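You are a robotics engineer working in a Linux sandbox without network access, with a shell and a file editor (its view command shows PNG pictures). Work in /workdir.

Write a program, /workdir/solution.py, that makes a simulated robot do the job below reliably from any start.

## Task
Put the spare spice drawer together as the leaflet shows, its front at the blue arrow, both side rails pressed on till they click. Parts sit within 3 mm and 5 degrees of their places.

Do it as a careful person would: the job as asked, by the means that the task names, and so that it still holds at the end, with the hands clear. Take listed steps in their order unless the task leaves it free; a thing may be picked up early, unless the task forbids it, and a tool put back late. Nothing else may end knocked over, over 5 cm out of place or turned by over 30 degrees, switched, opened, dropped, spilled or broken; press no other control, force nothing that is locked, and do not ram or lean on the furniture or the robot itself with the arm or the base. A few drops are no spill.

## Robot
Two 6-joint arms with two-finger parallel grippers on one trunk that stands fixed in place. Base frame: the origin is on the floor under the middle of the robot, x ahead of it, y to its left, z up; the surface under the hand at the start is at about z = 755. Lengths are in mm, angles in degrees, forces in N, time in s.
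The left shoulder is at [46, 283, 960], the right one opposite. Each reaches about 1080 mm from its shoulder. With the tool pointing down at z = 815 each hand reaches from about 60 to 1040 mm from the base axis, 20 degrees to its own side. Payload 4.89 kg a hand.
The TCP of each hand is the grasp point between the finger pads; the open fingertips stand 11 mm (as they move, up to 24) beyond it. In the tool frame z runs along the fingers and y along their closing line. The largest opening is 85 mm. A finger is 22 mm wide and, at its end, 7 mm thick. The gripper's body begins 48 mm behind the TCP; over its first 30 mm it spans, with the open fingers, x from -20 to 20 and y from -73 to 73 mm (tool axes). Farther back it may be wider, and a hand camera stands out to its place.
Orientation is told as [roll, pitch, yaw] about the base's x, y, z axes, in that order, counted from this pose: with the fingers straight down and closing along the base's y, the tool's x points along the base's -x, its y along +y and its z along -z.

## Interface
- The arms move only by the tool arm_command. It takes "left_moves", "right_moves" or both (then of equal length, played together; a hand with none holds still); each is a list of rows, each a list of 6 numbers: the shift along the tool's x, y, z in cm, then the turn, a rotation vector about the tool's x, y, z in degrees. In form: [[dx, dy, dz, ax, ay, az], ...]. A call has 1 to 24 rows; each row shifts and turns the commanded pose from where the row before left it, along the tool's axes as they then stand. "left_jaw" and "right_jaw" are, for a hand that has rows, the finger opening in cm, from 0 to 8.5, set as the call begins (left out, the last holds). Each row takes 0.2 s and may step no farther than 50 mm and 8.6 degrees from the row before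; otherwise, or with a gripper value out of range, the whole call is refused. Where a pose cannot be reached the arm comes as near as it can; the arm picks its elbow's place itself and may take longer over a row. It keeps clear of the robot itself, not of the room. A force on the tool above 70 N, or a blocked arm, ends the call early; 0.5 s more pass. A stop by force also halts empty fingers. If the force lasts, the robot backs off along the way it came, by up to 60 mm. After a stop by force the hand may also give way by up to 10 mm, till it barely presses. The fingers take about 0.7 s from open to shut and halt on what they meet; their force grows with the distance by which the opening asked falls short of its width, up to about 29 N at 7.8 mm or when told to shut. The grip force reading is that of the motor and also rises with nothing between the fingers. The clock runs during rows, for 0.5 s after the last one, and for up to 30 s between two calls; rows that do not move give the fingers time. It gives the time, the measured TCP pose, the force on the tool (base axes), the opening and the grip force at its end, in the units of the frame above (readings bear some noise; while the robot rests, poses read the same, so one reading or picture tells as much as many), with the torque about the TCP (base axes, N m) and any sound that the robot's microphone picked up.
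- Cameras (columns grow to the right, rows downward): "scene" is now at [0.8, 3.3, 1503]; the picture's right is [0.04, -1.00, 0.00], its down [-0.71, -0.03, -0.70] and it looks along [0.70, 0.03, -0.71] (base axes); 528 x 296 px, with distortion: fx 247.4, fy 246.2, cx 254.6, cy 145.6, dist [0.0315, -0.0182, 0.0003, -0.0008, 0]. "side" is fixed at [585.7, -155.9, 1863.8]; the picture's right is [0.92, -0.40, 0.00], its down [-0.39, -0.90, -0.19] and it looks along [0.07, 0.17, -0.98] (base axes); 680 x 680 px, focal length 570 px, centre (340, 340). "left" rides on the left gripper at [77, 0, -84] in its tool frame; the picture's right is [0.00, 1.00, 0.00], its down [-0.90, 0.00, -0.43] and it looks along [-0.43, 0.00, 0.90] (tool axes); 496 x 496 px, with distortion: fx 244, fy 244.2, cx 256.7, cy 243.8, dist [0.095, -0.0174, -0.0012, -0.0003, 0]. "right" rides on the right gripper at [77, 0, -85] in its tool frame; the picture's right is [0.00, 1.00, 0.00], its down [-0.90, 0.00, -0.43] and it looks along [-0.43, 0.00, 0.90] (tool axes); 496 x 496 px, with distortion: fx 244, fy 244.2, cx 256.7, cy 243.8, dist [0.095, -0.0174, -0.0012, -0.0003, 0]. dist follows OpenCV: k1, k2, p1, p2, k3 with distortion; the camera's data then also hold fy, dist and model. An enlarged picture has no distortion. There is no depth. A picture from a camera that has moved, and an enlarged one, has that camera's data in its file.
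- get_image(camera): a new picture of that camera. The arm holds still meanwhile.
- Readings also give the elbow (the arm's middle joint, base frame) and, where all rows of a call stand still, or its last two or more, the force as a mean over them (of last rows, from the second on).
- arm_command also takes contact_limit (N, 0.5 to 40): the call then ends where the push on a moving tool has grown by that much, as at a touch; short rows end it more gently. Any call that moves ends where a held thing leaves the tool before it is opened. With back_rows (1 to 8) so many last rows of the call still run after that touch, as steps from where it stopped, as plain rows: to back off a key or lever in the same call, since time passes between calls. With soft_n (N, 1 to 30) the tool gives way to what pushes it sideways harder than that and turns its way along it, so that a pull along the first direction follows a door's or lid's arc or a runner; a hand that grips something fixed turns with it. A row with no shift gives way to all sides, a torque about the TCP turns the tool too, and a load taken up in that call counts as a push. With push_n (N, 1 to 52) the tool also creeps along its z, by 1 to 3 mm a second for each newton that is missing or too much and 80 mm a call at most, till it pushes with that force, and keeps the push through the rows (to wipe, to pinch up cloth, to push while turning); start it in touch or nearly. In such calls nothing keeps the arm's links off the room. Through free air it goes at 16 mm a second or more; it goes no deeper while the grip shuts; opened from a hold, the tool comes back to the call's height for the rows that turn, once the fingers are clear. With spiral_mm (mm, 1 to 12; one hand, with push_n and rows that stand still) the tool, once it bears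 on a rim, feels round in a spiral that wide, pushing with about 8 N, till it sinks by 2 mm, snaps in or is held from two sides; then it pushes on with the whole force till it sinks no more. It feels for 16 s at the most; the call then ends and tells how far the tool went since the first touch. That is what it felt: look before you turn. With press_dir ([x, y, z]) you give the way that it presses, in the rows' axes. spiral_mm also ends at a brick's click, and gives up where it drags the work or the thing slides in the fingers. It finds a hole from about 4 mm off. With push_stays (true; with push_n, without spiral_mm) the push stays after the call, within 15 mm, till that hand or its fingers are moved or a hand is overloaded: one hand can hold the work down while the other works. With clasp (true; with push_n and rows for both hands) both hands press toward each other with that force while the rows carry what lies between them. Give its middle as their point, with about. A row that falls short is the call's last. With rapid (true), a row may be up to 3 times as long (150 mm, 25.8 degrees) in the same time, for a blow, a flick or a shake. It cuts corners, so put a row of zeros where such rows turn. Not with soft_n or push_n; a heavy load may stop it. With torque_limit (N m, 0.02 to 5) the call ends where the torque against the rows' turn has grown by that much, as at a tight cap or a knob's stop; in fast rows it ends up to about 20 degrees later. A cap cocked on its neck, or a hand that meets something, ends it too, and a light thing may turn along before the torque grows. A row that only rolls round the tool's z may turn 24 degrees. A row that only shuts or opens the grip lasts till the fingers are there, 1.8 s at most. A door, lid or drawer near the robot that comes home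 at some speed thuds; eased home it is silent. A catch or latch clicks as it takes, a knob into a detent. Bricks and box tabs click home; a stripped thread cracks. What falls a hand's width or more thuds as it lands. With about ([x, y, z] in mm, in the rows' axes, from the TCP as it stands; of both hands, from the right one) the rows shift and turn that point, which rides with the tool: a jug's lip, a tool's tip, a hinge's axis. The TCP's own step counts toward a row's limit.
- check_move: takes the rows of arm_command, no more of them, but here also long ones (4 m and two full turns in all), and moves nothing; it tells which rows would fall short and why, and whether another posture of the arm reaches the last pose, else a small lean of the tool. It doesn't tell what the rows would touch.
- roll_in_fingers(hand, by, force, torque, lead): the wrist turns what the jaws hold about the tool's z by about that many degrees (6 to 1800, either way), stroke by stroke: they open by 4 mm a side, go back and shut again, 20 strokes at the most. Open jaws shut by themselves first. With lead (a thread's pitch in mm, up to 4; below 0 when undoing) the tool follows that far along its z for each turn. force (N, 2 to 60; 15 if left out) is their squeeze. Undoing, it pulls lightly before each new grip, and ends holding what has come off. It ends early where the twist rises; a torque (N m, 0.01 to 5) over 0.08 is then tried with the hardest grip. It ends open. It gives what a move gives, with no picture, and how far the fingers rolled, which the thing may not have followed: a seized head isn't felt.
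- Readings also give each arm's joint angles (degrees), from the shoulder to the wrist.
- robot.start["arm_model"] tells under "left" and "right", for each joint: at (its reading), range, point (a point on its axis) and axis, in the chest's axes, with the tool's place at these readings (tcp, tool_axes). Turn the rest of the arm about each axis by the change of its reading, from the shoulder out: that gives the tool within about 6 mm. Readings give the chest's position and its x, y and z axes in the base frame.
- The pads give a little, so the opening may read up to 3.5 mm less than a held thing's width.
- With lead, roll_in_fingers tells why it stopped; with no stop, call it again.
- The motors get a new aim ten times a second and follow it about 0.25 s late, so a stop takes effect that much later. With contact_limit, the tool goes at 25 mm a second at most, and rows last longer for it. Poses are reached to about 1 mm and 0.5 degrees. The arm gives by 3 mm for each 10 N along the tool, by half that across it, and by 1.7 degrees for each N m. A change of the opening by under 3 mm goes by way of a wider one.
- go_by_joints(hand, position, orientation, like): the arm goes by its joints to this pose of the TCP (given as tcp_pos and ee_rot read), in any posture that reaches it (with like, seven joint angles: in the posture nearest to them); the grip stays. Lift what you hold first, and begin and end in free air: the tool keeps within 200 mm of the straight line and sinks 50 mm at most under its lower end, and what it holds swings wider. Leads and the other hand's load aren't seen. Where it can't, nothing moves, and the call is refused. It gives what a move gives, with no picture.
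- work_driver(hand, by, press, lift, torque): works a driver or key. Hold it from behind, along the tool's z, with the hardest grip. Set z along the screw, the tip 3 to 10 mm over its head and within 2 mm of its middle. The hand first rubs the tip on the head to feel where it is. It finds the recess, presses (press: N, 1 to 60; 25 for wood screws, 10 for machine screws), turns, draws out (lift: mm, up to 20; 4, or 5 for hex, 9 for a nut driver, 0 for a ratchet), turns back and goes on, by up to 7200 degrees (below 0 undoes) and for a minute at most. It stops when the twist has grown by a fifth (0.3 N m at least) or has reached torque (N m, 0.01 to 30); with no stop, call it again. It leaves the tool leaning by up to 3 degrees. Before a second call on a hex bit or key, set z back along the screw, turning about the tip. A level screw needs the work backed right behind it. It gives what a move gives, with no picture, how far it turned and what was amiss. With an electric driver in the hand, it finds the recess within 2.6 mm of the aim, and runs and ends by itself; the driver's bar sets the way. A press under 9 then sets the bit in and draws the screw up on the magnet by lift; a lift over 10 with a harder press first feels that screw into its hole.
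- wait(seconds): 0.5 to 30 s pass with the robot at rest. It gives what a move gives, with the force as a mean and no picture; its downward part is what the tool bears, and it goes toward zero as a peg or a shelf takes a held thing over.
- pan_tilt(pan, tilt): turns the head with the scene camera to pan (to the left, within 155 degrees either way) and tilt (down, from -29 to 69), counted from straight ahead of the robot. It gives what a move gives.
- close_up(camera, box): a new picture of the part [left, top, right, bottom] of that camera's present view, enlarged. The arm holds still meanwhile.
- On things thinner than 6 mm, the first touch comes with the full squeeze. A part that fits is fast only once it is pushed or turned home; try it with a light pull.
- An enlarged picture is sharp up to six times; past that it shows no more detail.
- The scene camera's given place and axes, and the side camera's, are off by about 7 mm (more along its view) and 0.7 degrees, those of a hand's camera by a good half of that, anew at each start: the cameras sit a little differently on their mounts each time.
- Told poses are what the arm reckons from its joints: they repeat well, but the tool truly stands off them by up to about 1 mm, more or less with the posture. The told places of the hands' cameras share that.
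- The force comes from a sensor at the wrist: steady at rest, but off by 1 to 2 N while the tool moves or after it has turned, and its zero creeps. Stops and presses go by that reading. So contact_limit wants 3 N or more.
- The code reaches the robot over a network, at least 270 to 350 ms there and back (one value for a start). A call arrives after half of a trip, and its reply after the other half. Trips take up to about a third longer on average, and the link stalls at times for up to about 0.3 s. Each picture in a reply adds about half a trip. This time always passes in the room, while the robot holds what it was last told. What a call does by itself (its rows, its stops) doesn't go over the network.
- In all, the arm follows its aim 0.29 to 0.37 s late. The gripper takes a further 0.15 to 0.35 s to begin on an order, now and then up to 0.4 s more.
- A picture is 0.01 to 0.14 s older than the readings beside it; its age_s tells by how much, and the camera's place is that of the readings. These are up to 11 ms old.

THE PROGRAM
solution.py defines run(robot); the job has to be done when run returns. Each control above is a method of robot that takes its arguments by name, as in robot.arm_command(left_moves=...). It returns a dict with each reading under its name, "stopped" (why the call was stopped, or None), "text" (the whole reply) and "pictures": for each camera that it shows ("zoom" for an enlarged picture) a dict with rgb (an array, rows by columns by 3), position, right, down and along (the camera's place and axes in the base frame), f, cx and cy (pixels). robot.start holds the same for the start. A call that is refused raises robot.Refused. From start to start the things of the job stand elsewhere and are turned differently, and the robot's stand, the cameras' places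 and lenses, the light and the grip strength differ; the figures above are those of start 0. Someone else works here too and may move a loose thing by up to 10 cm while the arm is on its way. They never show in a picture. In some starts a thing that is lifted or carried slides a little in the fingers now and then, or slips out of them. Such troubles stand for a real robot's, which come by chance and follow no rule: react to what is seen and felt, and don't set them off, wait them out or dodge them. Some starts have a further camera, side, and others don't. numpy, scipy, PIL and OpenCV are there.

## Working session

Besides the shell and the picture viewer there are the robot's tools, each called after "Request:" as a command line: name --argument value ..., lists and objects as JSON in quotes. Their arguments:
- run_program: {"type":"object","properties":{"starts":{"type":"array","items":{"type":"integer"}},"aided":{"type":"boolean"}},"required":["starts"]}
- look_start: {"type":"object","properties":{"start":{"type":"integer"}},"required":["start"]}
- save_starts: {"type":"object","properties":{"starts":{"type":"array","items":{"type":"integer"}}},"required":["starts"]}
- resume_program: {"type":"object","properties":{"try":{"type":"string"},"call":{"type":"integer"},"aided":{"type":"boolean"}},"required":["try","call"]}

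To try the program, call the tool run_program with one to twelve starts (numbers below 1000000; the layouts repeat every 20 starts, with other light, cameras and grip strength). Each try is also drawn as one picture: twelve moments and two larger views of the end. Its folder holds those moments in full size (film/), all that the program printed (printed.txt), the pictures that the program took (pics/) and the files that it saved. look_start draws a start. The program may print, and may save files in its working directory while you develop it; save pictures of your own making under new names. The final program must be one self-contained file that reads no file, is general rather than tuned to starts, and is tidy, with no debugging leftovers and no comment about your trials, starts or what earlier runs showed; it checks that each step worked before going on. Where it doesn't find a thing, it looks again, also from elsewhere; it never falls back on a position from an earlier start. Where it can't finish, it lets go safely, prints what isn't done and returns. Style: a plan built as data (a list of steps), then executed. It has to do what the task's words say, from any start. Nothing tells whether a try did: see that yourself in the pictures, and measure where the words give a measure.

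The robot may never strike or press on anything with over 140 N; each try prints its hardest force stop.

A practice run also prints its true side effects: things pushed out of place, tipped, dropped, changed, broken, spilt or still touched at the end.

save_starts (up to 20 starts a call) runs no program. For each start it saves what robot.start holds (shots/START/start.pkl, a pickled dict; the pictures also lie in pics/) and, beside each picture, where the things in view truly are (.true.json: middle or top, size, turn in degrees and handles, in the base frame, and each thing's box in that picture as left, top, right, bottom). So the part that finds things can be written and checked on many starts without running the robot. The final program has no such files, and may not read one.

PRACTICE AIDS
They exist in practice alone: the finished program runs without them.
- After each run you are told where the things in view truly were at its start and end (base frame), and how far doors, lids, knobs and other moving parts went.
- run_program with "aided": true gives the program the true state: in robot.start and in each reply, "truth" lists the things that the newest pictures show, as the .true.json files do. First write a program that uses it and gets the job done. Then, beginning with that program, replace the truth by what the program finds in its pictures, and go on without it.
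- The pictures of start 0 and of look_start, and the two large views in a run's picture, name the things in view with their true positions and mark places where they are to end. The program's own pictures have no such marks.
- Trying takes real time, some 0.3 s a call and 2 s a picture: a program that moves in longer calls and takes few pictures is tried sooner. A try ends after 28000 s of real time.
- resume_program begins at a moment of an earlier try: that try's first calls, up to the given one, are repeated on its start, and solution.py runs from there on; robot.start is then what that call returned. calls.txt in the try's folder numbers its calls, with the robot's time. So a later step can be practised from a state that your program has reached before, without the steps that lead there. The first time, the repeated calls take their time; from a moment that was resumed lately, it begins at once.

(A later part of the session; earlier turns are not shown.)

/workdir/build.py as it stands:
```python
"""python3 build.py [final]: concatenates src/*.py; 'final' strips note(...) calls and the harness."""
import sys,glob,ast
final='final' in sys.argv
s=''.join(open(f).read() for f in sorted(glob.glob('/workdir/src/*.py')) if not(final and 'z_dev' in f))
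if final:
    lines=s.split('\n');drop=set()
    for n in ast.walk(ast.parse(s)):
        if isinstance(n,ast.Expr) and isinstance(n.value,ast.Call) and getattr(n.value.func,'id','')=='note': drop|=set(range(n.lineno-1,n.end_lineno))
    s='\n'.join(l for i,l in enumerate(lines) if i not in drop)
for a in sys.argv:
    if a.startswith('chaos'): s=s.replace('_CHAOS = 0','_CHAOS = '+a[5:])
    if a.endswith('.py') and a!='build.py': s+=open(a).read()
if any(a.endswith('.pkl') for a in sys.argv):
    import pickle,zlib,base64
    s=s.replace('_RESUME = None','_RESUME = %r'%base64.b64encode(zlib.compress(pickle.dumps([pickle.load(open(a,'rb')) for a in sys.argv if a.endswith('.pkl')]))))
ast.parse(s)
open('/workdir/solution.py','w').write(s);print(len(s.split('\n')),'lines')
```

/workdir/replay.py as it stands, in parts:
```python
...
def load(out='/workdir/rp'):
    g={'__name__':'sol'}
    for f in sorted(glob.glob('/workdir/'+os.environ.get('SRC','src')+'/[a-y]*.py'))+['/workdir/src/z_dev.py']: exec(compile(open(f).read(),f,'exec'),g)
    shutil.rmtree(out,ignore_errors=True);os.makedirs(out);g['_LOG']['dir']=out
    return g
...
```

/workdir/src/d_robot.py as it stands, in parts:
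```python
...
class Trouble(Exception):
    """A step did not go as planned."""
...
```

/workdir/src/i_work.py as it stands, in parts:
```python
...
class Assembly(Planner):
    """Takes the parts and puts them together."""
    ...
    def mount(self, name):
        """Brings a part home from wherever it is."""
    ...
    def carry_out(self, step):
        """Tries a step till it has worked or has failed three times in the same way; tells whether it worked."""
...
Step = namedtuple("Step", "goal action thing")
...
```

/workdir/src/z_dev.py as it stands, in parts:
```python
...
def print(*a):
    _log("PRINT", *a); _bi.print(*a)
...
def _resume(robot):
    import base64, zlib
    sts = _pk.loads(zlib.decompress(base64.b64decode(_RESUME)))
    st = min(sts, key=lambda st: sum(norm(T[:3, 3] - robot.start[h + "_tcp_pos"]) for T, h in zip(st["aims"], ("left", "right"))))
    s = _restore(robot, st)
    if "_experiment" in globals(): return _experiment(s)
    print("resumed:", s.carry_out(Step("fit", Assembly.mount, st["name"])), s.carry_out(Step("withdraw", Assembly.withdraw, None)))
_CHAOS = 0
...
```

```bash
cd /workdir && cat src/d_robot.py src/f_place.py
```

```text
# ---------------------------------------------------------------------------------- the robot

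TOOL_DOWN = np.diag([-1.0, 1.0, -1.0, 1.0])
STAND_SPREAD = (0.6, 0.6, 0.6, 0.05, 0.05, 0.05)    # how far a told pose may be off
PLAY = np.array([0.7, 0.7, 0.7, 0.3, 0.3, 0.3])     # how far a told pose may lie from the commanded one


class Trouble(Exception):
    """A step did not go as planned."""


class Blocked(Trouble):
    """There is no way to a place, or no view of it."""


def straight(start, end, step=25.0):
    """Poses on the straight way from start to end."""
    twist = to_twist(inv(start) @ end)
    count = int(max(1, np.ceil(norm(twist[:3]) / step), np.ceil(norm(twist[3:]) / 7)))
    return list(start @ from_twist(np.outer(np.arange(1, count + 1) / count, twist)))


class Camera:
    def __init__(self, robot, name, stand, spread):
        self.robot, self.name, self.stand, self.spread = robot, name, stand, spread
        self.lens = robot.start["pictures"][name]
        self.offset = inv(stand.anchor) @ told_pose(self.lens)
        self.mount = Frame(np.eye(4), anchor=np.eye(4))
        self.white = np.zeros(3)

    def shoot(self, points, blinds, margin=15):
        """An enlarged picture of the points and their surroundings; None if they are out of view."""
        lens, size = self.lens, np.array(self.lens["rgb"].shape[1::-1])
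        local = apply(inv(self.stand.world @ self.offset @ self.mount.local), points)
        depth = local[:, 2:].clip(min=20)
        flat = (local[:, :2] / depth).clip(-1.3, 1.3)
        square = (flat ** 2).sum(1, keepdims=True)
        k1, k2 = lens.get("dist", (0, 0))[:2]
        pixels = [lens["cx"], lens["cy"]] + lens["f"] * flat * (1 + k1 * square + k2 * square ** 2)
        pad = margin * lens["f"] / depth
        low, high = (pixels - pad).min(0).clip(0, size), (pixels + pad).max(0).clip(0, size)
        if (high - low).min() < 4:
            return None
        half = size * max(((high - low) / size).max(), 1 / 6) / 2
        middle = ((low + high) / 2).clip(half, size - half)
        box = [int(round(v)) for v in (*(middle - half), *(middle + half))]
        return View(self.robot.close_up(camera=self.name, box=box)["pictures"]["zoom"], self, blinds)


Posture = namedtuple("Posture", "links roll spare")


def hand_bodies(tool, opening):
    return [Body("gripper", gripper_shape(int(round(opening))), np.eye(4), tool),
            Body("housing", CAMERA_HOUSING, np.eye(4), tool)]


class Arm:
    """One arm: its kinematics, its bodies and its moves."""

    def __init__(self, robot, name, sounds):
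        self.robot, self.name, self.sounds, self.side = robot, name, sounds, 1 if name == "left" else -1
        model = robot.start["arm_model"][name]
        points = np.array(model["point"] + [model["tcp"]], float)
        across = np.array(model["axis"][1], float)
        flat = points - np.outer(points @ across, across)
        self.shoulder = points[0] + robot.start["chest position"]
        self.upper, self.fore = norm(flat[3] - flat[1]), norm(flat[4] - flat[3])
        self.inset = (points[5] - points[0]) @ across
        self.wrist, self.hand = abs(np.array(model["axis"][5:]) @ (points[7] - points[5]))
        self.held = self.camera = None
        self._read(robot.start)
        self.aim = self.told
        self.camera = Camera(robot, name, self.tool, (3, 3, 4, 0.4, 0.4, 0.4))
        self.rest = pose(450, 520 * self.side, 1060) @ TOOL_DOWN

    def _read(self, reply):
        self.sounds += re.findall("[a-z]+", str(reply.get("heard", "")))
        self.told = pose(*reply[self.name + "_tcp_pos"], *reply[self.name + "_ee_rot"]) @ TOOL_DOWN
        self.width = float(reply[self.name + "_width"])
        self.tool = Frame(self.told, anchor=self.told)
        if self.camera:
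            self.camera.stand = self.tool
        if self.held:
            self.held.parent = self.tool

    def _wrist_axes(self, position, z):
        """The wrist's centre, the normal of the arm's plane and the axis of the middle wrist joint."""
        centre = position - self.hand * z
        x, y, _ = centre - self.shoulder
        heading = np.arctan2(y, x) - np.arcsin(np.clip(self.inset / np.hypot(x, y), -1, 1))
        across = np.array([-np.sin(heading), np.cos(heading), 0])
        return centre, across, np.cross(z, across)

    def posture(self, T):
        """The links, the last joint's angle and the reach to spare (below 0: not reached) at T."""
        z = T[:3, 2]
        centre, across, middle = self._wrist_axes(T[:3, 3], z)
        bend, middle = np.degrees(np.arcsin(min(norm(middle), 1))), unit(middle)
        roll = np.degrees(np.arctan2(np.cross(middle, -T[:3, 0]) @ z, -T[:3, 0] @ middle))
        inner = centre - self.wrist * middle
        outer = inner - self.inset * across
        span, way = norm(outer - self.shoulder), unit(outer - self.shoulder)
        along = min((span ** 2 + self.upper ** 2 - self.fore ** 2) / (2 * span), self.upper)
        elbow = self.shoulder + along * way + np.sqrt(self.upper ** 2 - along ** 2) * np.cross(way, across)
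        inward = np.sign(self.inset) * across
        links = [(self.shoulder + 138 * inward, elbow + 138 * inward, 58),
                 (elbow + 205 * inward, elbow - 50 * inward, 60),
                 (elbow, outer, 46),
                 (outer - 58 * inward, inner, 42),
                 (inner - 58 * middle, centre, 42),
                 (centre - 58 * z, centre + 70 * z, 42)]
        spare = min(self.upper + self.fore - 12 - span, span - 250, 4 * (bend - 20), 4 * (170 - abs(roll)))
        return Posture([Rod(*link, "metal") for link in links], roll, spare)

    def bodies(self, T=None, opening=None):
        """The links, the gripper and the camera's housing, as they are or would be."""
        tool = self.tool if T is None else Frame(T)
        links = Body("links", Shape(rods=self.posture(tool.world).links), np.eye(4))
        return [links] + hand_bodies(tool, self.width if opening is None else opening)

    def loaded(self, T, opening):
        """The arm's bodies at T with the part that it holds."""
        return self.bodies(T, opening) + ([Body("load", self.held.shape, T @ self.held.local)] if self.held else [])

    def swing(self, start, end, step):
        """Poses on the straight way from start to end along which the last joint turns evenly."""
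        rolls = self.posture(start).roll, self.posture(end).roll
        angle = angle_between(start[:3, 2], end[:3, 2])
        tip = unit(np.cross(start[:3, 2], end[:3, 2])) * angle
        count = int(max(1, np.ceil(gap(start, end)[0] / step), np.ceil((angle + abs(rolls[1] - rolls[0])) / 7)))
        poses = [start]
        for t in np.arange(1, count + 1) / count:
            position = start[:3, 3] + t * (end[:3, 3] - start[:3, 3])
            z = Rotation.from_rotvec(t * tip, degrees=True).apply(start[:3, 2])
            level = axes_pose(position, z, -self._wrist_axes(position, z)[2])
            poses += straight(poses[-1], level @ pose(yaw=rolls[0] + t * (rolls[1] - rolls[0])), step + 1)
        return poses[1:]

    def follow(self, poses, jaw=None, pause=2, **options):
        """Moves through the poses and pauses for so many rows; tells why it stopped early, if it did."""
        settles, poses = len(poses) and pause > 1, list(poses) + [poses[-1] if len(poses) else self.aim] * pause
        if jaw is not None:
            options[self.name + "_jaw"] = float(np.clip(jaw, 0, 85)) / 10
        for first in range(0, len(poses), 24):
            chunk, start = poses[first:first + 24], self.aim
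            rows = [(to_twist(inv(a) @ b) * [0.1, 0.1, 0.1, 1, 1, 1]).tolist() for a, b in zip([start] + chunk, chunk)]
            reply = self.robot.arm_command(**{self.name + "_moves": rows}, **options)
            self._read(reply)
            distance, angle = gap(chunk[-1], self.told)
            stopped = reply["stopped"] or ("the %s arm fell short" % self.name if distance > 12 or angle > 5 else None)
            self.aim = self.told if stopped else chunk[-1]
            if self.held and self.width < 1:
                back = (start - self.told)[:3, 3]
                self.held.lose(self.held.middle + unit(back) * min(norm(back), 60))
                self.held = None
                raise Trouble("the part has left the %s hand" % self.name)
            if stopped:
                return stopped
        if settles:
            error = to_twist(inv(self.aim) @ self.told)
            self.aim = self.aim @ from_twist(error - 0.7 * error.clip(-PLAY, PLAY))
        return None

    def move(self, poses, **options):
        """Moves through free air; any early stop is trouble."""
        stopped = self.follow(poses, **options)
        if stopped:
            raise Trouble(stopped)

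    def go(self, goal, step=15.0, **options):
        self.move(straight(self.aim, goal, step), **options)

    def feel(self, goal, force):
        """Moves slowly toward goal till it touches with that force; tells how far short it ended."""
        start = self.aim
        if self.follow(straight(start, goal, 4), pause=1, contact_limit=force):
            self.aim = min(straight(start, goal, 0.2), key=lambda T: norm((T - self.told)[:3, 3]))
        return gap(self.told, goal)[0]

    def aim_for(self, T):
        """What to command so that the tool truly comes to T, by the latest pictures."""
        return self.told @ inv(self.tool.world) @ T

    def set_jaw(self, opening):
        self.follow([], jaw=opening, pause=4)


# ---------------------------------------------------------------------------------- moving about

CARRY_HEIGHT = 108      # parts are carried so far above the table, clear of the drawer's front


def spheres_of(bodies):
    return (np.vstack([apply(b.world, b.shape.spheres[0]) for b in bodies]),
            np.concatenate([b.shape.spheres[1] for b in bodies]))


def apart(movers, others):
    """The least gap between two sets of bodies."""
    centres, radii = spheres_of(movers)
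    return min(body.gaps(centres, radii).min() for body in others)


class Workplace:
    """The robot, what it knows of the things on the table, and how it keeps clear of them."""

    def __init__(self, robot):
        self.robot, self.sounds = robot, []
        self.arms = [Arm(robot, name, self.sounds) for name in ("left", "right")]
        self.table = Body("table", Shape([Box((300, 1400), even(900), (-50, 0), "white")]), pose(z=755))
        shapes = {"base": base_shape(), "panel rack": panel_rack_shape(),
                  "fittings rack": fittings_rack_shape(), "leaflet": leaflet_shape()}
        shapes.update({item.name: item.kind.shape for item in ITEMS.values()})
        self.things = {name: Body(name, shape) for name, shape in shapes.items()}
        self.base, self.leaflet = self.things["base"], self.things["leaflet"]
        self.racks = [self.things["panel rack"], self.things["fittings rack"]]

    @property
    def level(self):
        """The height of the table's top."""
        return self.table.local[2, 3]

    @property
    def scene(self):
        """The things whose poses are known."""
        return [thing for thing in self.things.values() if all(f.local is not None for f in thing.chain())]

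    @property
    def holder(self):
        return next((arm for arm in self.arms if arm.held), None)

    def other(self, arm):
        return self.arms[arm is self.arms[0]]

    def clearance(self, movers, but=None):
        """The least gap between the movers and the table or the things on it."""
        return apart(movers, [thing for thing in self.scene if thing is not but] + [self.table])

    def carried(self, shape, T):
        """The pose T of a part, raised to the height at which it is carried."""
        return shifted(T, Z * max(0, self.level + CARRY_HEIGHT - apply(T, shape.corners)[:, 2].min()))

    def way(self, arm, goal, opening):
        """Poses from the arm's aim to goal that keep clear of everything, or None."""
        start, step, other = arm.aim, 30 if arm.held else 45, self.other(arm).bodies()

        def room(T):
            movers = arm.loaded(T, opening)
            return np.array([self.clearance(movers, arm.held), 0.6 * apart(movers, other)])

        def lifted(T, z):
            return shifted(T, Z * max(0, z - T[2, 3]))

        def passable(T):
            wanted = np.min([least + gap(end, T)[0] / 6 for end, least in ends], 0).clip(max=20)
            return arm.posture(T).spare > least_spare and (room(T) >= wanted).all()

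        ends = [(T, room(T).clip(max=20) - 2) for T in (start, goal)]
        least_spare = min(0, arm.posture(start).spare) - 6
        if ends[1][1].min() < -2:
            return None
        heights = max(start[2, 3], goal[2, 3]) + np.array([0, 25, 50, 80, 140])
        routes = [[goal]] + [[lifted(start, z), lifted(goal, z), goal] for z in heights]
        routes += [[lifted(start, z), arm.rest, lifted(goal, z), goal] for z in self.level + np.array([120, 250])]
        backs = [T @ pose(z=-80) for T in (start, goal)]
        routes += [[*backs, goal], [backs[0], arm.rest, backs[1], goal]]
        for route in routes:
            poses = [start]
            for T in route:
                if max(gap(poses[-1], T)) > 0.01:
                    poses += arm.swing(poses[-1], T, step)
            if all(passable(T) for a, b in zip(poses, poses[1:]) for T in straight(a, b, 16)):
                return poses[1:]
        return None

    def travel(self, arm, goal, jaw=None):
        """Takes the hand to goal through free air; the other arm makes way if need be."""
        other, opening = self.other(arm), arm.width if jaw is None else jaw
        if max(*gap(arm.aim, goal), abs(opening - arm.width)) < 3:
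            return
        crowded = not other.held and apart(arm.loaded(goal, opening), other.bodies()) < 60
        poses = None if crowded else self.way(arm, goal, opening)
        if poses is None and not other.held:
            other.move(self.way(other, other.rest, other.width) or [])
            poses = self.way(arm, goal, opening)
        if poses is None:
            raise Blocked("the %s arm finds no clear way" % arm.name)
        arm.move(poses, jaw=jaw)

    def viewpoint(self, arm, target, heading, dip, distance, avoid=()):
        """A clear pose from which the hand's camera looks at target, about as wished; else its rest."""
        obstacles = list(avoid) or self.other(arm).bodies(self.other(arm).rest)
        changes = sorted(itertools.product((0, -20, 20, -40, 40, -70, 70), (0, 15, -12, 30, -30), (0, 60, 130, 220)),
                         key=lambda c: abs(c[0]) + 1.5 * abs(c[1]) + c[2] / 3)
        for turn, steeper, farther in changes:
            sight = pose(pitch=dip + steeper, yaw=heading + turn)
            T = sight @ pose(pitch=-78) @ TOOL_DOWN
            T[:3, 3] = target - sight[:3, 0] * (distance + farther) - T[:3, :3] @ arm.camera.offset[:3, 3]
            if arm.posture(T).spare > 5:
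                movers = arm.bodies(T, 85)
                if T[2, 3] > self.level + 150 and self.clearance(movers) > 30 and apart(movers, obstacles) > 65:
                    return T
        return arm.rest

    def lift(self, arm):
        """Raises the held part straight up to the height at which it is carried."""
        arm.go(self.carried(arm.held.shape, arm.aim @ arm.held.local) @ inv(arm.held.local), 10)

    def back_off(self):
        """Draws both hands up out of the work."""
        for arm in sorted(self.arms, key=lambda arm: arm is self.holder):
            if arm.held:
                self.lift(arm)
            elif arm.aim[2, 3] < self.level + 140 or self.clearance(arm.bodies()) < 15:
                arm.follow(straight(arm.aim, arm.aim @ pose(z=-50), 15), pause=0)
                arm.follow(straight(arm.aim, shifted(arm.aim, Z * max(0, self.level + 160 - arm.aim[2, 3]))))

    def park(self):
        """Takes the empty hands to their rest."""
        self.back_off()
        for arm in self.arms:
            if not arm.held:
                self.travel(arm, arm.rest, 85)
```

```bash
cd /workdir && cat ed.py | head -20; cat > e.py <<'EOF'
s=open('src/z_dev.py').read()
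s=s.replace('''    print("resumed:", s.carry_out(Step("fit", Assembly.mount, st["name"]))''','''    first = [1]
    def act(job, name):
        if first and first.pop(): raise Trouble("resumed")
        job.mount(name)
    print("resumed:", s.carry_out(Step("fit", act, st["name"]))''')
open('src/z_dev.py','w').write(s)
EOF
python3 e.py; python3 build.py runs/020_start101/state038.pkl
```

```text
def sub(f,a,b,n=1):
    p='/workdir/src/'+f; s=open(p).read()
    assert s.count(a)>=1,('missing',a[:60])
    assert n==0 or s.count(a)==n,('count',s.count(a),a[:60])
    open(p,'w').write(s.replace(a,b))
def between(f,a,b,new):
    p='/workdir/src/'+f; s=open(p).read()
    assert s.count(a)==1,('count',s.count(a),a)
    i=s.index(a); j=s.index(b,i+1) if b else len(s)
    open(p,'w').write(s[:i]+new+s[j:])
2166 lines
```

```bash
cd /workdir && cat src/e_parts.py src/h_hold.py
```

```text
# ---------------------------------------------------------------------------------- the parts

# A grip: the tool's pose in the part's frame, the part's width between the pads, and how poor it is.
Grip = namedtuple("Grip", "tool width cost")
# A kind of part: its model and grips, the spot over which fingertips press on it, the turns that leave it the
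# same, whether it is gripped by a round bar, and a turn after which it only looks the same from some sides.
Kind = namedtuple("Kind", "shape grips spot alike round twin", defaults=(None,))
# A part: its rack and place there, what it goes on and where, how far it slides down to get there,
# and whether it clicks.
Item = namedtuple("Item", "name kind rack slot host seat travel clicks", defaults=(False,))
ONE_WAY, END_FOR_END, UPSIDE_DOWN = [pose()], [pose(), pose(yaw=180)], [pose(), pose(roll=180)]
LEANS = (0, -12, 12, -24, 24, -36, 36, -48, 48)


def grips_at(point, approach, closing, width, depth, cost):
    """Grips whose fingertips reach so far past a point of the surface, at every lean about the closing line."""
    grips = []
    for flip, lean in itertools.product(SIDES, LEANS):
        T = axes_pose(point + approach * depth / 2, approach, flip * np.cross(closing, approach)) @ pose(pitch=lean)
        bite = (depth / 2 - 10 * abs(np.sin(np.radians(lean)))) / np.cos(np.radians(lean))
        grips.append(Grip(T @ pose(z=bite - fingertip(width)), width, cost + abs(lean) * 4 / max(depth, 4)))
    return grips


def pad_area(grip, spans):
    """How much of a pad lies on a block, not counting the block's bevelled ends."""
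    pad = apply(grip.tool, list(itertools.product(range(-10, 11), [0], fingertip(grip.width) - np.arange(0.5, 37))))
    low, high = np.transpose(spans) + [3 * Y, -3 * Y]
    return ((pad > low) & (pad < high)).all(1).sum()


def block_grips(spans, closing, depths, places, cost=0):
    """Grips across a block: from its ends, and from its long sides at these places along it."""
    middle, size = np.mean(spans, 1), np.ptp(spans, 1)
    grips = []
    for approach, (rank, depth) in itertools.product((X, Y, Z, -X, -Y, -Z), enumerate(depths)):
        if approach @ closing == 0:
            for y in (0,) if approach[1] else sorted({s * place for place in places for s in SIDES}):
                point = middle - approach * size / 2 + Y * y
                grips += grips_at(point, approach, closing, size @ closing, depth, cost + 12 * rank + abs(point[1]) / 2)
    return [grip for grip in grips if pad_area(grip, spans) > 15]


def divider_grips(half):
    spans = even(2.5), even(half), (0, 46)
    return block_grips(spans, X, (28, 14), (0, 22, 62)) + block_grips(spans, Z, (12, 4.2, 3), (22, 62), 10)


def back_grips():
    spans = even(4), even(97.5), (0, 58)
    return (grips_at(np.array([-2.5, 0, 58]), -Z, X, 13, 32, 0) + block_grips(spans, X, (28, 14), (26, 62))
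            + block_grips(spans, Z, (14, 7, 5), (26, 62), 10))


def front_grips():
    return (block_grips(((-27, -11), even(122), (-7, 80)), X, (27, 14), (0, 43, 85))
            + block_grips(((-27, 4), even(97.5), (0, 48)), X, (24, 12), (22, 62), 10)
            + block_grips(((-11, 4), even(88), (0, 48)), Z, (12,), (0, 43, 70), 10))


def bar_grips():
    return block_grips((even(6), even(84.5), even(6)), X, (22, 16, 11, 9.5), (0, 20, 38))


def clip_grips():
    spans = even(11.5), even(23), (0, 22)
    return (block_grips(spans, X, (18, 10), (0, 12)) + block_grips(spans, Y, (18, 10), (0,), 5)
            + block_grips(spans, Z, (18, 10), (0, 12), 10))


BACK = Kind(back_shape(), back_grips(), (0, 0, 29), ONE_WAY, False, pose(z=58, roll=180))
FRONT = Kind(front_shape(), front_grips(), (-19, 0, 73), ONE_WAY, False)
LENGTHWISE = Kind(lengthwise_shape(), divider_grips(85.5), (0, 0, 23), END_FOR_END, False)
CROSS = Kind(cross_shape(), divider_grips(97.5), (0, 0, 23), END_FOR_END, False)
RAIL = Kind(rail_shape(), bar_grips(), (0, 0, 0), END_FOR_END, True)
HANDLE = Kind(handle_shape(), bar_grips(), (0, 0, 0), UPSIDE_DOWN, True)
CLIP = Kind(clip_shape(), clip_grips(), (0, 0, 18), END_FOR_END, False)
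FRONT_TIPPED = pose(9, 0, 46, pitch=27) @ pose(-9, 0, -46)      # lying on its inner side, it tips so when pressed

# The parts in the leaflet's order.
ITEMS = {item.name: item for item in [
    Item("back panel", BACK, "panel rack", pose(110.5, 0, 6), "base", pose(90, 0, 8), 50),
    Item("drawer front", FRONT, "fittings rack", pose(115.5, 0, 13), "base", pose(-90.2, 0, 8), 57),
    Item("lengthwise divider", LENGTHWISE, "panel rack", pose(55, 0, 6), "base", pose(0, 0, 8, yaw=90), 58),
    Item("rear cross divider", CROSS, "panel rack", pose(-110, 0, 6), "base", pose(43, 0, 8), 50),
    Item("middle cross divider", CROSS, "panel rack", pose(-55, 0, 6), "base", pose(0, 0, 8), 50),
    Item("front cross divider", CROSS, "panel rack", pose(0, 0, 6), "base", pose(-43, 0, 8), 50),
    Item("left side rail", RAIL, "fittings rack", pose(-115, 0, 37), "base", pose(0, 104, 78, yaw=90), 9, True),
    Item("right side rail", RAIL, "fittings rack", pose(-65, 0, 37), "base", pose(0, -104, 78, yaw=90), 9, True),
    Item("bar handle", HANDLE, "fittings rack", pose(-7.5, 0, 37, pitch=-4), "drawer front", pose(-57, 0, 65.5), 27),
    Item("label clip", CLIP, None, None, "drawer front", pose(-19, 0, 62), 22),
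]}
LEAFLET_STANCE = pose(z=5, pitch=30)
BLUE_ARROW = np.array([-64.0, -48.0, 8.0])      # on the base's floor, next to the front


# ---------------------------------------------------------------------------------- choosing holds

# A hold: the arm, the tool's pose in the part's frame, the part's width between the pads, and how
# much wider the fingers stand before and after.
Hold = namedtuple("Hold", "arm tool width gape")
APPROACH = 55       # the hand comes to a part, and leaves it, over so far along the fingers
RELEASE = 8         # the fingers open by so much to let go


def cheapest(options, surcharge):
    """Of (cost, option) pairs, the option that costs least with its surcharge; None if all are endless."""
    best, least = None, np.inf
    for cost, option in sorted(options, key=lambda pair: pair[0]):
        if cost + 5 >= least:
            break
        cost += surcharge(option)
        if cost < least:
            best, least = option, cost
    return best


def present_hold(arm):
    return Hold(arm, inv(arm.held.local), arm.width, RELEASE)


def passes(part, start, end, others):
    """Whether the part gets past the others on the straight way between two poses."""
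    least = [min(0, apart([part], [other])) - 2 for other in others]
    return all(apart([Body("part", part.shape, T)], [other]) > room
               for T in straight(start, end, 4) for other, room in zip(others, least))


def hands_fit(given, taken):
    """Whether two hands can hold a part together, and come and go."""
    return all(apart(hand_bodies(Frame(given.tool @ pose(z=-a)), given.width + given.gape),
                     hand_bodies(Frame(taken.tool @ pose(z=-b)), taken.width + taken.gape)) > 8
               for a, b in ((0, 0), (25, 0), (0, 25)))


class Planner(Lookout):
    """Works out how parts can be held and where they can be put."""

    def __init__(self, robot):
        super().__init__(robot)
        self.missed = {name: [] for name in ITEMS}      # the holds in which gripping has failed

    def seats(self, item):
        return [self.things[item.host].world @ item.seat @ turn for turn in item.kind.alike]

    def holds(self, kind, poses):
        """Costs and holds whose fingers point down well enough at all these poses of a part."""
        level = np.degrees(np.arctan2(poses[-1][2, 0], poses[-1][2, 2]))
        turns = [pose(pitch=level + turn) for turn in (0, -15, 15, -30, 30)] if kind.round else ONE_WAY
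        for grip, turn in itertools.product(kind.grips, turns):
            tilts = [angle_between((T @ turn @ grip.tool)[:3, 2], -Z) for T in poses]
            if max(tilts) < 70:
                for arm, gape in itertools.product(self.arms, (18, 9)):
                    yield grip.cost + sum(tilts) / 2 - gape, Hold(arm, turn @ grip.tool, grip.width, gape)

    def strain(self, hold, part, T, gape):
        """How awkward it is to take or leave the part at pose T with that hold; endless if it can't be done."""
        arm, tool, carried = hold.arm, T @ hold.tool, self.carried(part.shape, T) @ hold.tool
        postures = [arm.posture(place) for place in (tool, tool @ pose(z=-APPROACH), carried)]
        spare, room = min(posture.spare for posture in postures), np.inf
        for place, extra in ((tool, gape), (tool, 0), (tool @ pose(z=-25), gape), (shifted(tool, 25 * Z), 0)):
            if spare < 0 or room < 0.5:
                return np.inf
            room = min(room, self.clearance(arm.bodies(place, hold.width + extra), part))
        if room < 0.5 or apart(hand_bodies(Frame(tool), hold.width + 6), [Body("part", part.shape, T)]) < 0:
            return np.inf
        misses = sum(norm((hold.tool - missed.tool) @ [0, 0, -40, 1]) < 20 for missed in self.missed[part.name])
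        return (abs(postures[0].roll) / 25 + max(0, 40 - spare) / 4 + 6 * max(0, 5 - room) + 30 * misses
                + max(0, -arm.side * tool[1, 3]) / 10)

    def pick_strain(self, hold, part):
        return self.strain(hold, part, part.world, hold.gape)

    def pick_hold(self, item, T):
        """The best hold to pick the part up with from the pose T."""
        part = self.things[item.name]
        return cheapest(self.holds(item.kind, [T]), lambda hold: self.strain(hold, part, T, hold.gape))

    def pressing_hold(self, item, poses):
        """The best way to set the shut fingertips just over the part, at all these poses of it."""
        part = self.things[item.name]
        above = apply(part.world, item.kind.spot) + 200 * Z
        top = above - Z * part.cast(above, -Z[None], 5)[0]
        across = unit(np.cross(part.world[:3, 1], Z))
        options = [(grip.cost + cost, Hold(arm, inv(part.world) @ grip.tool, 0, 0))
                   for cost, closing in ((0, across), (10, np.cross(Z, across)))
                   for grip in grips_at(top, -Z, closing, 0, 0, 0) for arm in self.arms]
        return cheapest(options, lambda hold: sum(self.strain(hold, part, T, 0) for T in poses))

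    def direct_hold(self, item):
        """The best hold that serves both to pick the part up and to seat it."""
        part = self.things[item.name]
        options = [(cost, (hold, seat)) for seat in self.seats(item)
                   for cost, hold in self.holds(item.kind, [part.world, seat])]
        best = cheapest(options, lambda o: self.pick_strain(o[0], part) + self.strain(o[0], part, o[1], RELEASE))
        return best and best[0]

    def release_pose(self, item, hold):
        """The seat that suits the hold, and how far above it the fingers have to let the part slide on."""
        part = self.things[item.name]
        options = [(3 * height, (seat, height)) for seat in self.seats(item)
                   for height in range(0, max(1, item.travel - 19), 10)]
        return cheapest(options, lambda o: self.strain(hold, part, shifted(o[0], Z * o[1]), RELEASE))

    def way_out(self, part):
        """The shift that frees the part from under other things, so that it can be lifted."""
        others = [thing for thing in self.scene if thing not in [part, self.leaflet] + self.racks]
        sideways = [pose(yaw=yaw)[:3, 0] * length + 3 * Z for length in (10, 25, 50) for yaw in range(0, 360, 45)]
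        for shift in [0 * Z] + sideways:
            freed = shifted(part.world, shift)
            if passes(part, part.world, freed, others) and passes(part, freed, self.carried(part.shape, freed), others):
                return shift
        raise Trouble("the %s is held down by other things" % part.name)

    def drawing(self, item):
        """A hold and a shift with which the fingertips draw the part to where it can be gripped."""
        part = self.things[item.name]
        start, others = part.world, [thing for thing in self.scene if thing is not part]
        tips = item.kind is FRONT and start[2, 0] < -0.95
        for length, yaw in itertools.product((40, 70, 110, 160), range(0, 360, 30)):
            shift = apply(pose(yaw=yaw), unit(start[:3, 1] * [1, 1, 0]) * length)
            end, rest = shifted(start, shift), shifted(start @ FRONT_TIPPED if tips else start, 0.85 * shift)
            if not (self.amid_things(part.middle + shift) and passes(part, start, end, others)):
                continue
            if tips and apart([Body("part", part.shape, rest)], others) < 3:
                continue
            hold = self.pick_hold(item, rest) and self.pressing_hold(item, [start] + straight(start, end))
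            if hold:
                return hold, shift
        raise Trouble("no hand can get at the %s" % part.name)

    def amid_things(self, points):
        """Which points lie in the oblong that the base, the racks and the leaflet span, and so over the table."""
        across = self.leaflet.world[:3, 1]
        axes = np.c_[np.cross(across, Z), across]
        corners = np.vstack([thing.corners for thing in [self.base, self.leaflet] + self.racks]) @ axes
        return ((points @ axes > corners.min(0) + 15) & (points @ axes < corners.max(0) - 15)).all(-1)

    def free_spots(self, part, avoid=()):
        """Costs and points of the table between the things on it; the more room, the cheaper."""
        spots = grid_poses(np.arange(450, 950, 20), np.arange(-400, 500, 20), [0], self.table.local)[:, :3, 3]
        spots = spots[self.amid_things(spots)]
        room = np.min([thing.gaps(spots, np.zeros(len(spots))) for thing in self.scene + list(avoid)
                       if thing is not part], 0)
        costs = 2 * (80 - room).clip(min=0) + norm(spots - [600, 0, self.level], axis=1) / 10
        return sorted(zip(costs, spots), key=lambda pair: pair[0])

    def free_place(self, arm, avoid=()):
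        """The best pose for letting the held part go on the table."""
        part, hold = arm.held, present_hold(arm)
        others = [thing for thing in self.scene if thing is not part] + list(avoid)
        options = []
        for extra, tool in ((0, arm.aim), (20, axes_pose(0 * Z, -Z, arm.aim[:3, 0]))):
            load = Body("part", part.shape, tool @ part.local)
            foot = min(load.corners[:, 2].min(), hand_bodies(Frame(tool), arm.width)[0].corners[:, 2].min() - 2)
            resting = shifted(load.world, -np.r_[load.middle[:2], foot])
            options += [(cost + extra + abs(yaw) / 10, pose(*spot, yaw=yaw) @ resting)
                        for cost, spot in self.free_spots(part, avoid)[:200] for yaw in range(-90, 91, 30)]

        def surcharge(T):
            room = min(apart([Body("part", part.shape, shifted(T, Z * z))], others) for z in (0, 40))
            return np.inf if room < 8 else max(0, 40 - room) + self.strain(hold, part, T, RELEASE)

        place = cheapest(options, surcharge)
        if place is None:
            raise Trouble("there is no room to put the %s down" % part.name)
        return place

    def meeting(self, part, given, taken):
        """A pose of the part over the free table at which both hands can hold it, or None."""
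        left, right = (hold.tool for hold in sorted((given, taken), key=lambda hold: -hold.arm.side))
        fork = axes_pose((left + right)[:3, 3] / 2, (left + right)[:3, 2], (right - left)[:3, 2])
        upright = axes_pose(0 * Z, -Z, Y) @ inv(fork)
        options = [(cost + rise / 4 + abs(yaw) / 4 - pitch / 4,
                    shifted(self.carried(part.shape, pose(*spot, pitch=pitch, yaw=yaw) @ upright), Z * rise))
                   for cost, spot in self.free_spots(part)[:100:20]
                   for rise, pitch, yaw in itertools.product((10, 80), (0, -30), (0, -30, 30))]

        def surcharge(T):
            tools = [(hold.arm, T @ hold.tool @ pose(z=-back)) for back in (0, APPROACH) for hold in (given, taken)]
            if min(arm.posture(tool).spare for arm, tool in tools) < 10:
                return np.inf
            bodies = [arm.bodies(tool, 60) for arm, tool in tools]
            between_arms = min(apart(bodies[0][:1], bodies[1]), apart(bodies[1][:1], bodies[0]))
            return np.inf if min(between_arms, self.clearance(sum(bodies, []), part)) < 20 else 0

        return cheapest(options, surcharge)

    def relay(self, item, firsts, strain):
        """The best of the first holds, a hold of the other hand that seats the part, and where they meet."""
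        part = self.things[item.name]
        firsts = [(cost + strain(hold), hold) for cost, hold in firsts]
        lasts = [(cost + self.strain(hold, part, seat, RELEASE), hold) for seat in self.seats(item)
                 for cost, hold in self.holds(item.kind, [seat]) if hold.gape > 9]
        firsts, lasts = ([pair for pair in pairs if pair[0] < np.inf] for pairs in (firsts, lasts))
        pairs = [(a + b, given, taken) for (a, given), (b, taken) in itertools.product(firsts, lasts)
                 if given.arm is not taken.arm and -0.7 < given.tool[:3, 2] @ taken.tool[:3, 2] < 0.85]
        for _, given, taken in sorted(pairs, key=lambda pair: pair[0])[:5000]:
            if hands_fit(given, taken):
                T = self.meeting(part, given, taken)
                if T is not None:
                    return given, taken, T
        return None, None, None
```

Request:
resume_program --try "020_start101" --call 38

```text
start 101: the program ran to its end; ended at 442 s after 85 calls; force stops 0; side effects: none; picture: runs/022_start101/film.png
truly, at the start (base frame, mm): drawer base middle [683.0, -29.0, 784.0], turned -94.0 degrees; back panel middle [754.0, 205.0, 790.0], turned -112.0 degrees; drawer front middle [802.0, -419.0, 806.0], turned -102.0 degrees; lengthwise divider middle [706.0, 225.0, 784.0], turned -112.0 degrees; cross divider middle [655.0, 246.0, 784.0], turned -112.0 degrees; cross divider middle [604.0, 267.0, 784.0], turned -112.0 degrees; cross divider middle [553.0, 288.0, 784.0], turned -112.0 degrees; bar handle middle [713.0, -400.0, 793.0], turned -102.0 degrees; label clip middle [624.0, -191.0, 766.0], turned 167.0 degrees; side rail middle [586.0, -373.0, 780.0], turned -12.0 degrees; side rail middle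 [635.0, -384.0, 780.0], turned -12.0 degrees; fittings rack middle [699.0, -397.0, 778.0], turned -102.0 degrees; panel rack middle [655.0, 246.0, 762.0], turned -112.0 degrees
truly, at the end (base frame, mm): drawer base middle [683.0, -29.0, 784.0], turned -94.0 degrees; back panel middle [771.0, -36.0, 792.0], turned -94.0 degrees; drawer front middle [802.0, -419.0, 806.0], turned -102.0 degrees; lengthwise divider middle [702.0, 227.0, 784.0], turned -112.0 degrees; cross divider middle [655.0, 246.0, 784.0], turned -112.0 degrees; cross divider middle [604.0, 267.0, 784.0], turned -112.0 degrees; cross divider middle [553.0, 288.0, 784.0], turned -112.0 degrees; bar handle middle [713.0, -400.0, 793.0], turned -102.0 degrees; label clip middle [624.0, -191.0, 766.0], turned 167.0 degrees; side rail middle [586.0, -373.0, 780.0], turned -12.0 degrees; side rail middle [635.0, -384.0, 780.0], turned -12.0 degrees; fittings rack middle [699.0, -397.0, 778.0], turned -102.0 degrees
While trying to fit: resumed
resumed: True True
```

```bash
cd /workdir && grep -v "^  c" runs/022_start101/log.txt | cut -c1-170 | head -50
```

```text
PRINT While trying to fit: resumed
#1 6s settle base [683.73 -29.19 755.45 0.00 0.00 -4.23] True M(0.79 0.54)
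#2 23s settle back panel [758.64 206.00 763.38 2.46 -0.22 -23.14] False M(0.12 0.06) M(0.15 0.09) M(0.13 0.06) M(0.15 0.07)
#3 81s settle back panel [761.51 202.58 778.84 -32.23 -89.79 9.72] True M(0.13 0.08) M(0.79 0.60) M(0.79 0.56) M(0.78 0.56) M(0.79 0.60) M(0.78 0.55) M(0.79 0.60) M(0.78 
#4 81s doubt 0.00
#5 100s settle back panel [707.92 224.85 778.95 150.22 -89.77 7.28] True M(0.80 0.61)
#6 100s doubt -0.00
#7 118s draw back panel left [36.97 -15.28 0.00]
#8 175s settle back panel [747.47 213.95 764.34 3.40 -78.02 151.98] False M(0.13 0.02) M(0.09 0.03) M(0.13 0.06) M(0.18 0.08)
#9 182s settle back panel [756.77 203.20 758.01 -1.86 2.74 -22.42] False M(0.15 0.06) M(0.17 0.07) M(0.17 0.07) M(0.15 0.06)
#10 239s settle back panel [761.41 202.61 778.36 -139.29 -89.83 116.85] True M(0.13 0.06) M(0.80 0.62) M(0.80 0.65) M(0.80 0.65) M(0.80 0.66) M(0.80 0.62) M(0.80 0.65) M(
#11 239s doubt -1.76
#12 266s settle back panel [761.44 202.63 778.36 -139.36 -89.86 116.91] True M(0.81 0.70)
#13 266s doubt -6.87
#14 284s draw back panel left [15.30 36.96 0.00]
#15 341s settle back panel [777.06 239.49 777.72 144.87 -89.56 -167.33] True M(0.77 0.60)
#16 341s doubt -6.87
#17 350s hold back panel left 18 [11.20 65.02 29.00 74.54 -60.36 -60.36]
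#18 369s settle back panel [776.64 239.57 777.97 99.76 -89.73 -122.20] True M(0.74 0.45) M(0.74 0.45) M(0.74 0.45) M(0.74 0.44)
#19 369s doubt -6.87
#20 390s relay back panel left [11.20 65.02 29.00 74.54 -60.36 -60.36] [-2.50 0.00 50.49 127.28 -127.28 0.00] [766.60 -206.96 890.55 47.55 -21.17 101.67]
#21 451s settle back panel [61.40 -29.16 33.00 -87.27 70.17 2.54] True M(0.30 0.13) M(0.81 0.69) M(0.81 0.69) M(0.62 0.31) M(0.60 0.20) M(0.81 0.68) M(0.43 0.20) M(0.47 0
#22 451s doubt -38.24
#23 520s settle back panel [0.80 -2.87 52.35 -179.68 0.17 -89.99] True M(0.77 0.55)
#24 520s doubt -114.20
#25 521s settle base [682.96 -29.13 755.45 -0.00 0.00 -4.15] True M(0.68 0.56)
#26 521s watch back panel [1.30 -2.99 51.80 -179.93 0.26 -89.95] M(0.80 0.55) [0.98 -1.74 99.37 0.19 -0.27 -0.04]
#27 531s settle back panel [0.85 -2.82 51.54 -179.90 0.31 -89.98] True M(0.80 0.60)
#28 531s doubt -211.41
#29 532s settle base [683.28 -29.10 755.44 -0.00 0.00 -4.24] True M(0.72 0.56)
#30 532s watch back panel [0.83 -2.79 51.75 -179.90 0.28 -89.97] M(0.80 0.60) [0.86 -0.49 57.59 0.21 -0.29 0.01]
#31 541s pushed 0 1.41
#32 546s settle back panel [0.99 -2.99 52.01 179.96 0.28 -89.85] True M(0.78 0.62)
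#33 546s doubt -262.24
#34 550s settle base [683.07 -28.94 755.43 -0.00 0.00 -4.21] True M(0.70 0.48) M(0.70 0.48) M(0.46 0.29) M(0.70 0.48)
#35 550s watch back panel [0.49 -2.64 51.79 -179.82 0.00 -89.98] M(0.81 0.62) [0.06 0.28 -0.05 0.07 0.19 0.05]
#36 566s settle back panel [90.41 -0.03 8.03 0.02 -0.25 0.02] True M(0.82 0.69)
#37 566s doubt -428.97
#38 566s seated back panel [0.28 -0.06 0.02] 0.25
PRINT resumed: True True
END 578s
```

```bash
cd /workdir && python3 build.py final && python3 lint.py; head -40 solution.py; grep -n -i -E "trial|truth|debug|note\(|open\(|pickle|start [0-9]|earlier|practice" solution.py; grep -n "print(" solution.py
```

```text
2022 lines
unused local let_go self
unused local withdraw name
"""Assembles the spice drawer: back, front, dividers, side rails, handle and label clip.

Every part has a small solid model.  The models are matched to the edges in the pictures of the
head and hand cameras, first to find the parts and then to line each held part up with its seat.
Lengths are in mm, angles in degrees, poses are 4x4 matrices in the robot's base frame.
"""
import itertools
import re
from collections import Counter, namedtuple
from contextlib import suppress
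from functools import cached_property, lru_cache

import cv2
import numpy as np
from scipy.linalg import eigvalsh
from scipy.spatial import cKDTree
from scipy.spatial.transform import Rotation

# ---------------------------------------------------------------------------------- poses


def pose(x=0.0, y=0.0, z=0.0, roll=0.0, pitch=0.0, yaw=0.0):
    T = np.eye(4)
    T[:3, :3] = Rotation.from_euler("xyz", [roll, pitch, yaw], degrees=True).as_matrix()
    T[:3, 3] = x, y, z
    return T


def from_twist(twist):
    """Pose(s) from a shift and a rotation vector."""
    twist = np.asarray(twist, float)
    T = np.zeros(twist.shape[:-1] + (4, 4))
    T[..., :3, :3] = Rotation.from_rotvec(twist[..., 3:], degrees=True).as_matrix()
    T[..., :3, 3] = twist[..., :3]
    T[..., 3, 3] = 1
    return T


def to_twist(T):
    return np.r_[T[:3, 3], Rotation.from_matrix(T[:3, :3]).as_rotvec(degrees=True)]
1995:                print("While trying to %s: %s" % (step.goal, trouble))
2021:    print("Not done: " + "; ".join(undone) if undone else "The drawer is put together.")
```

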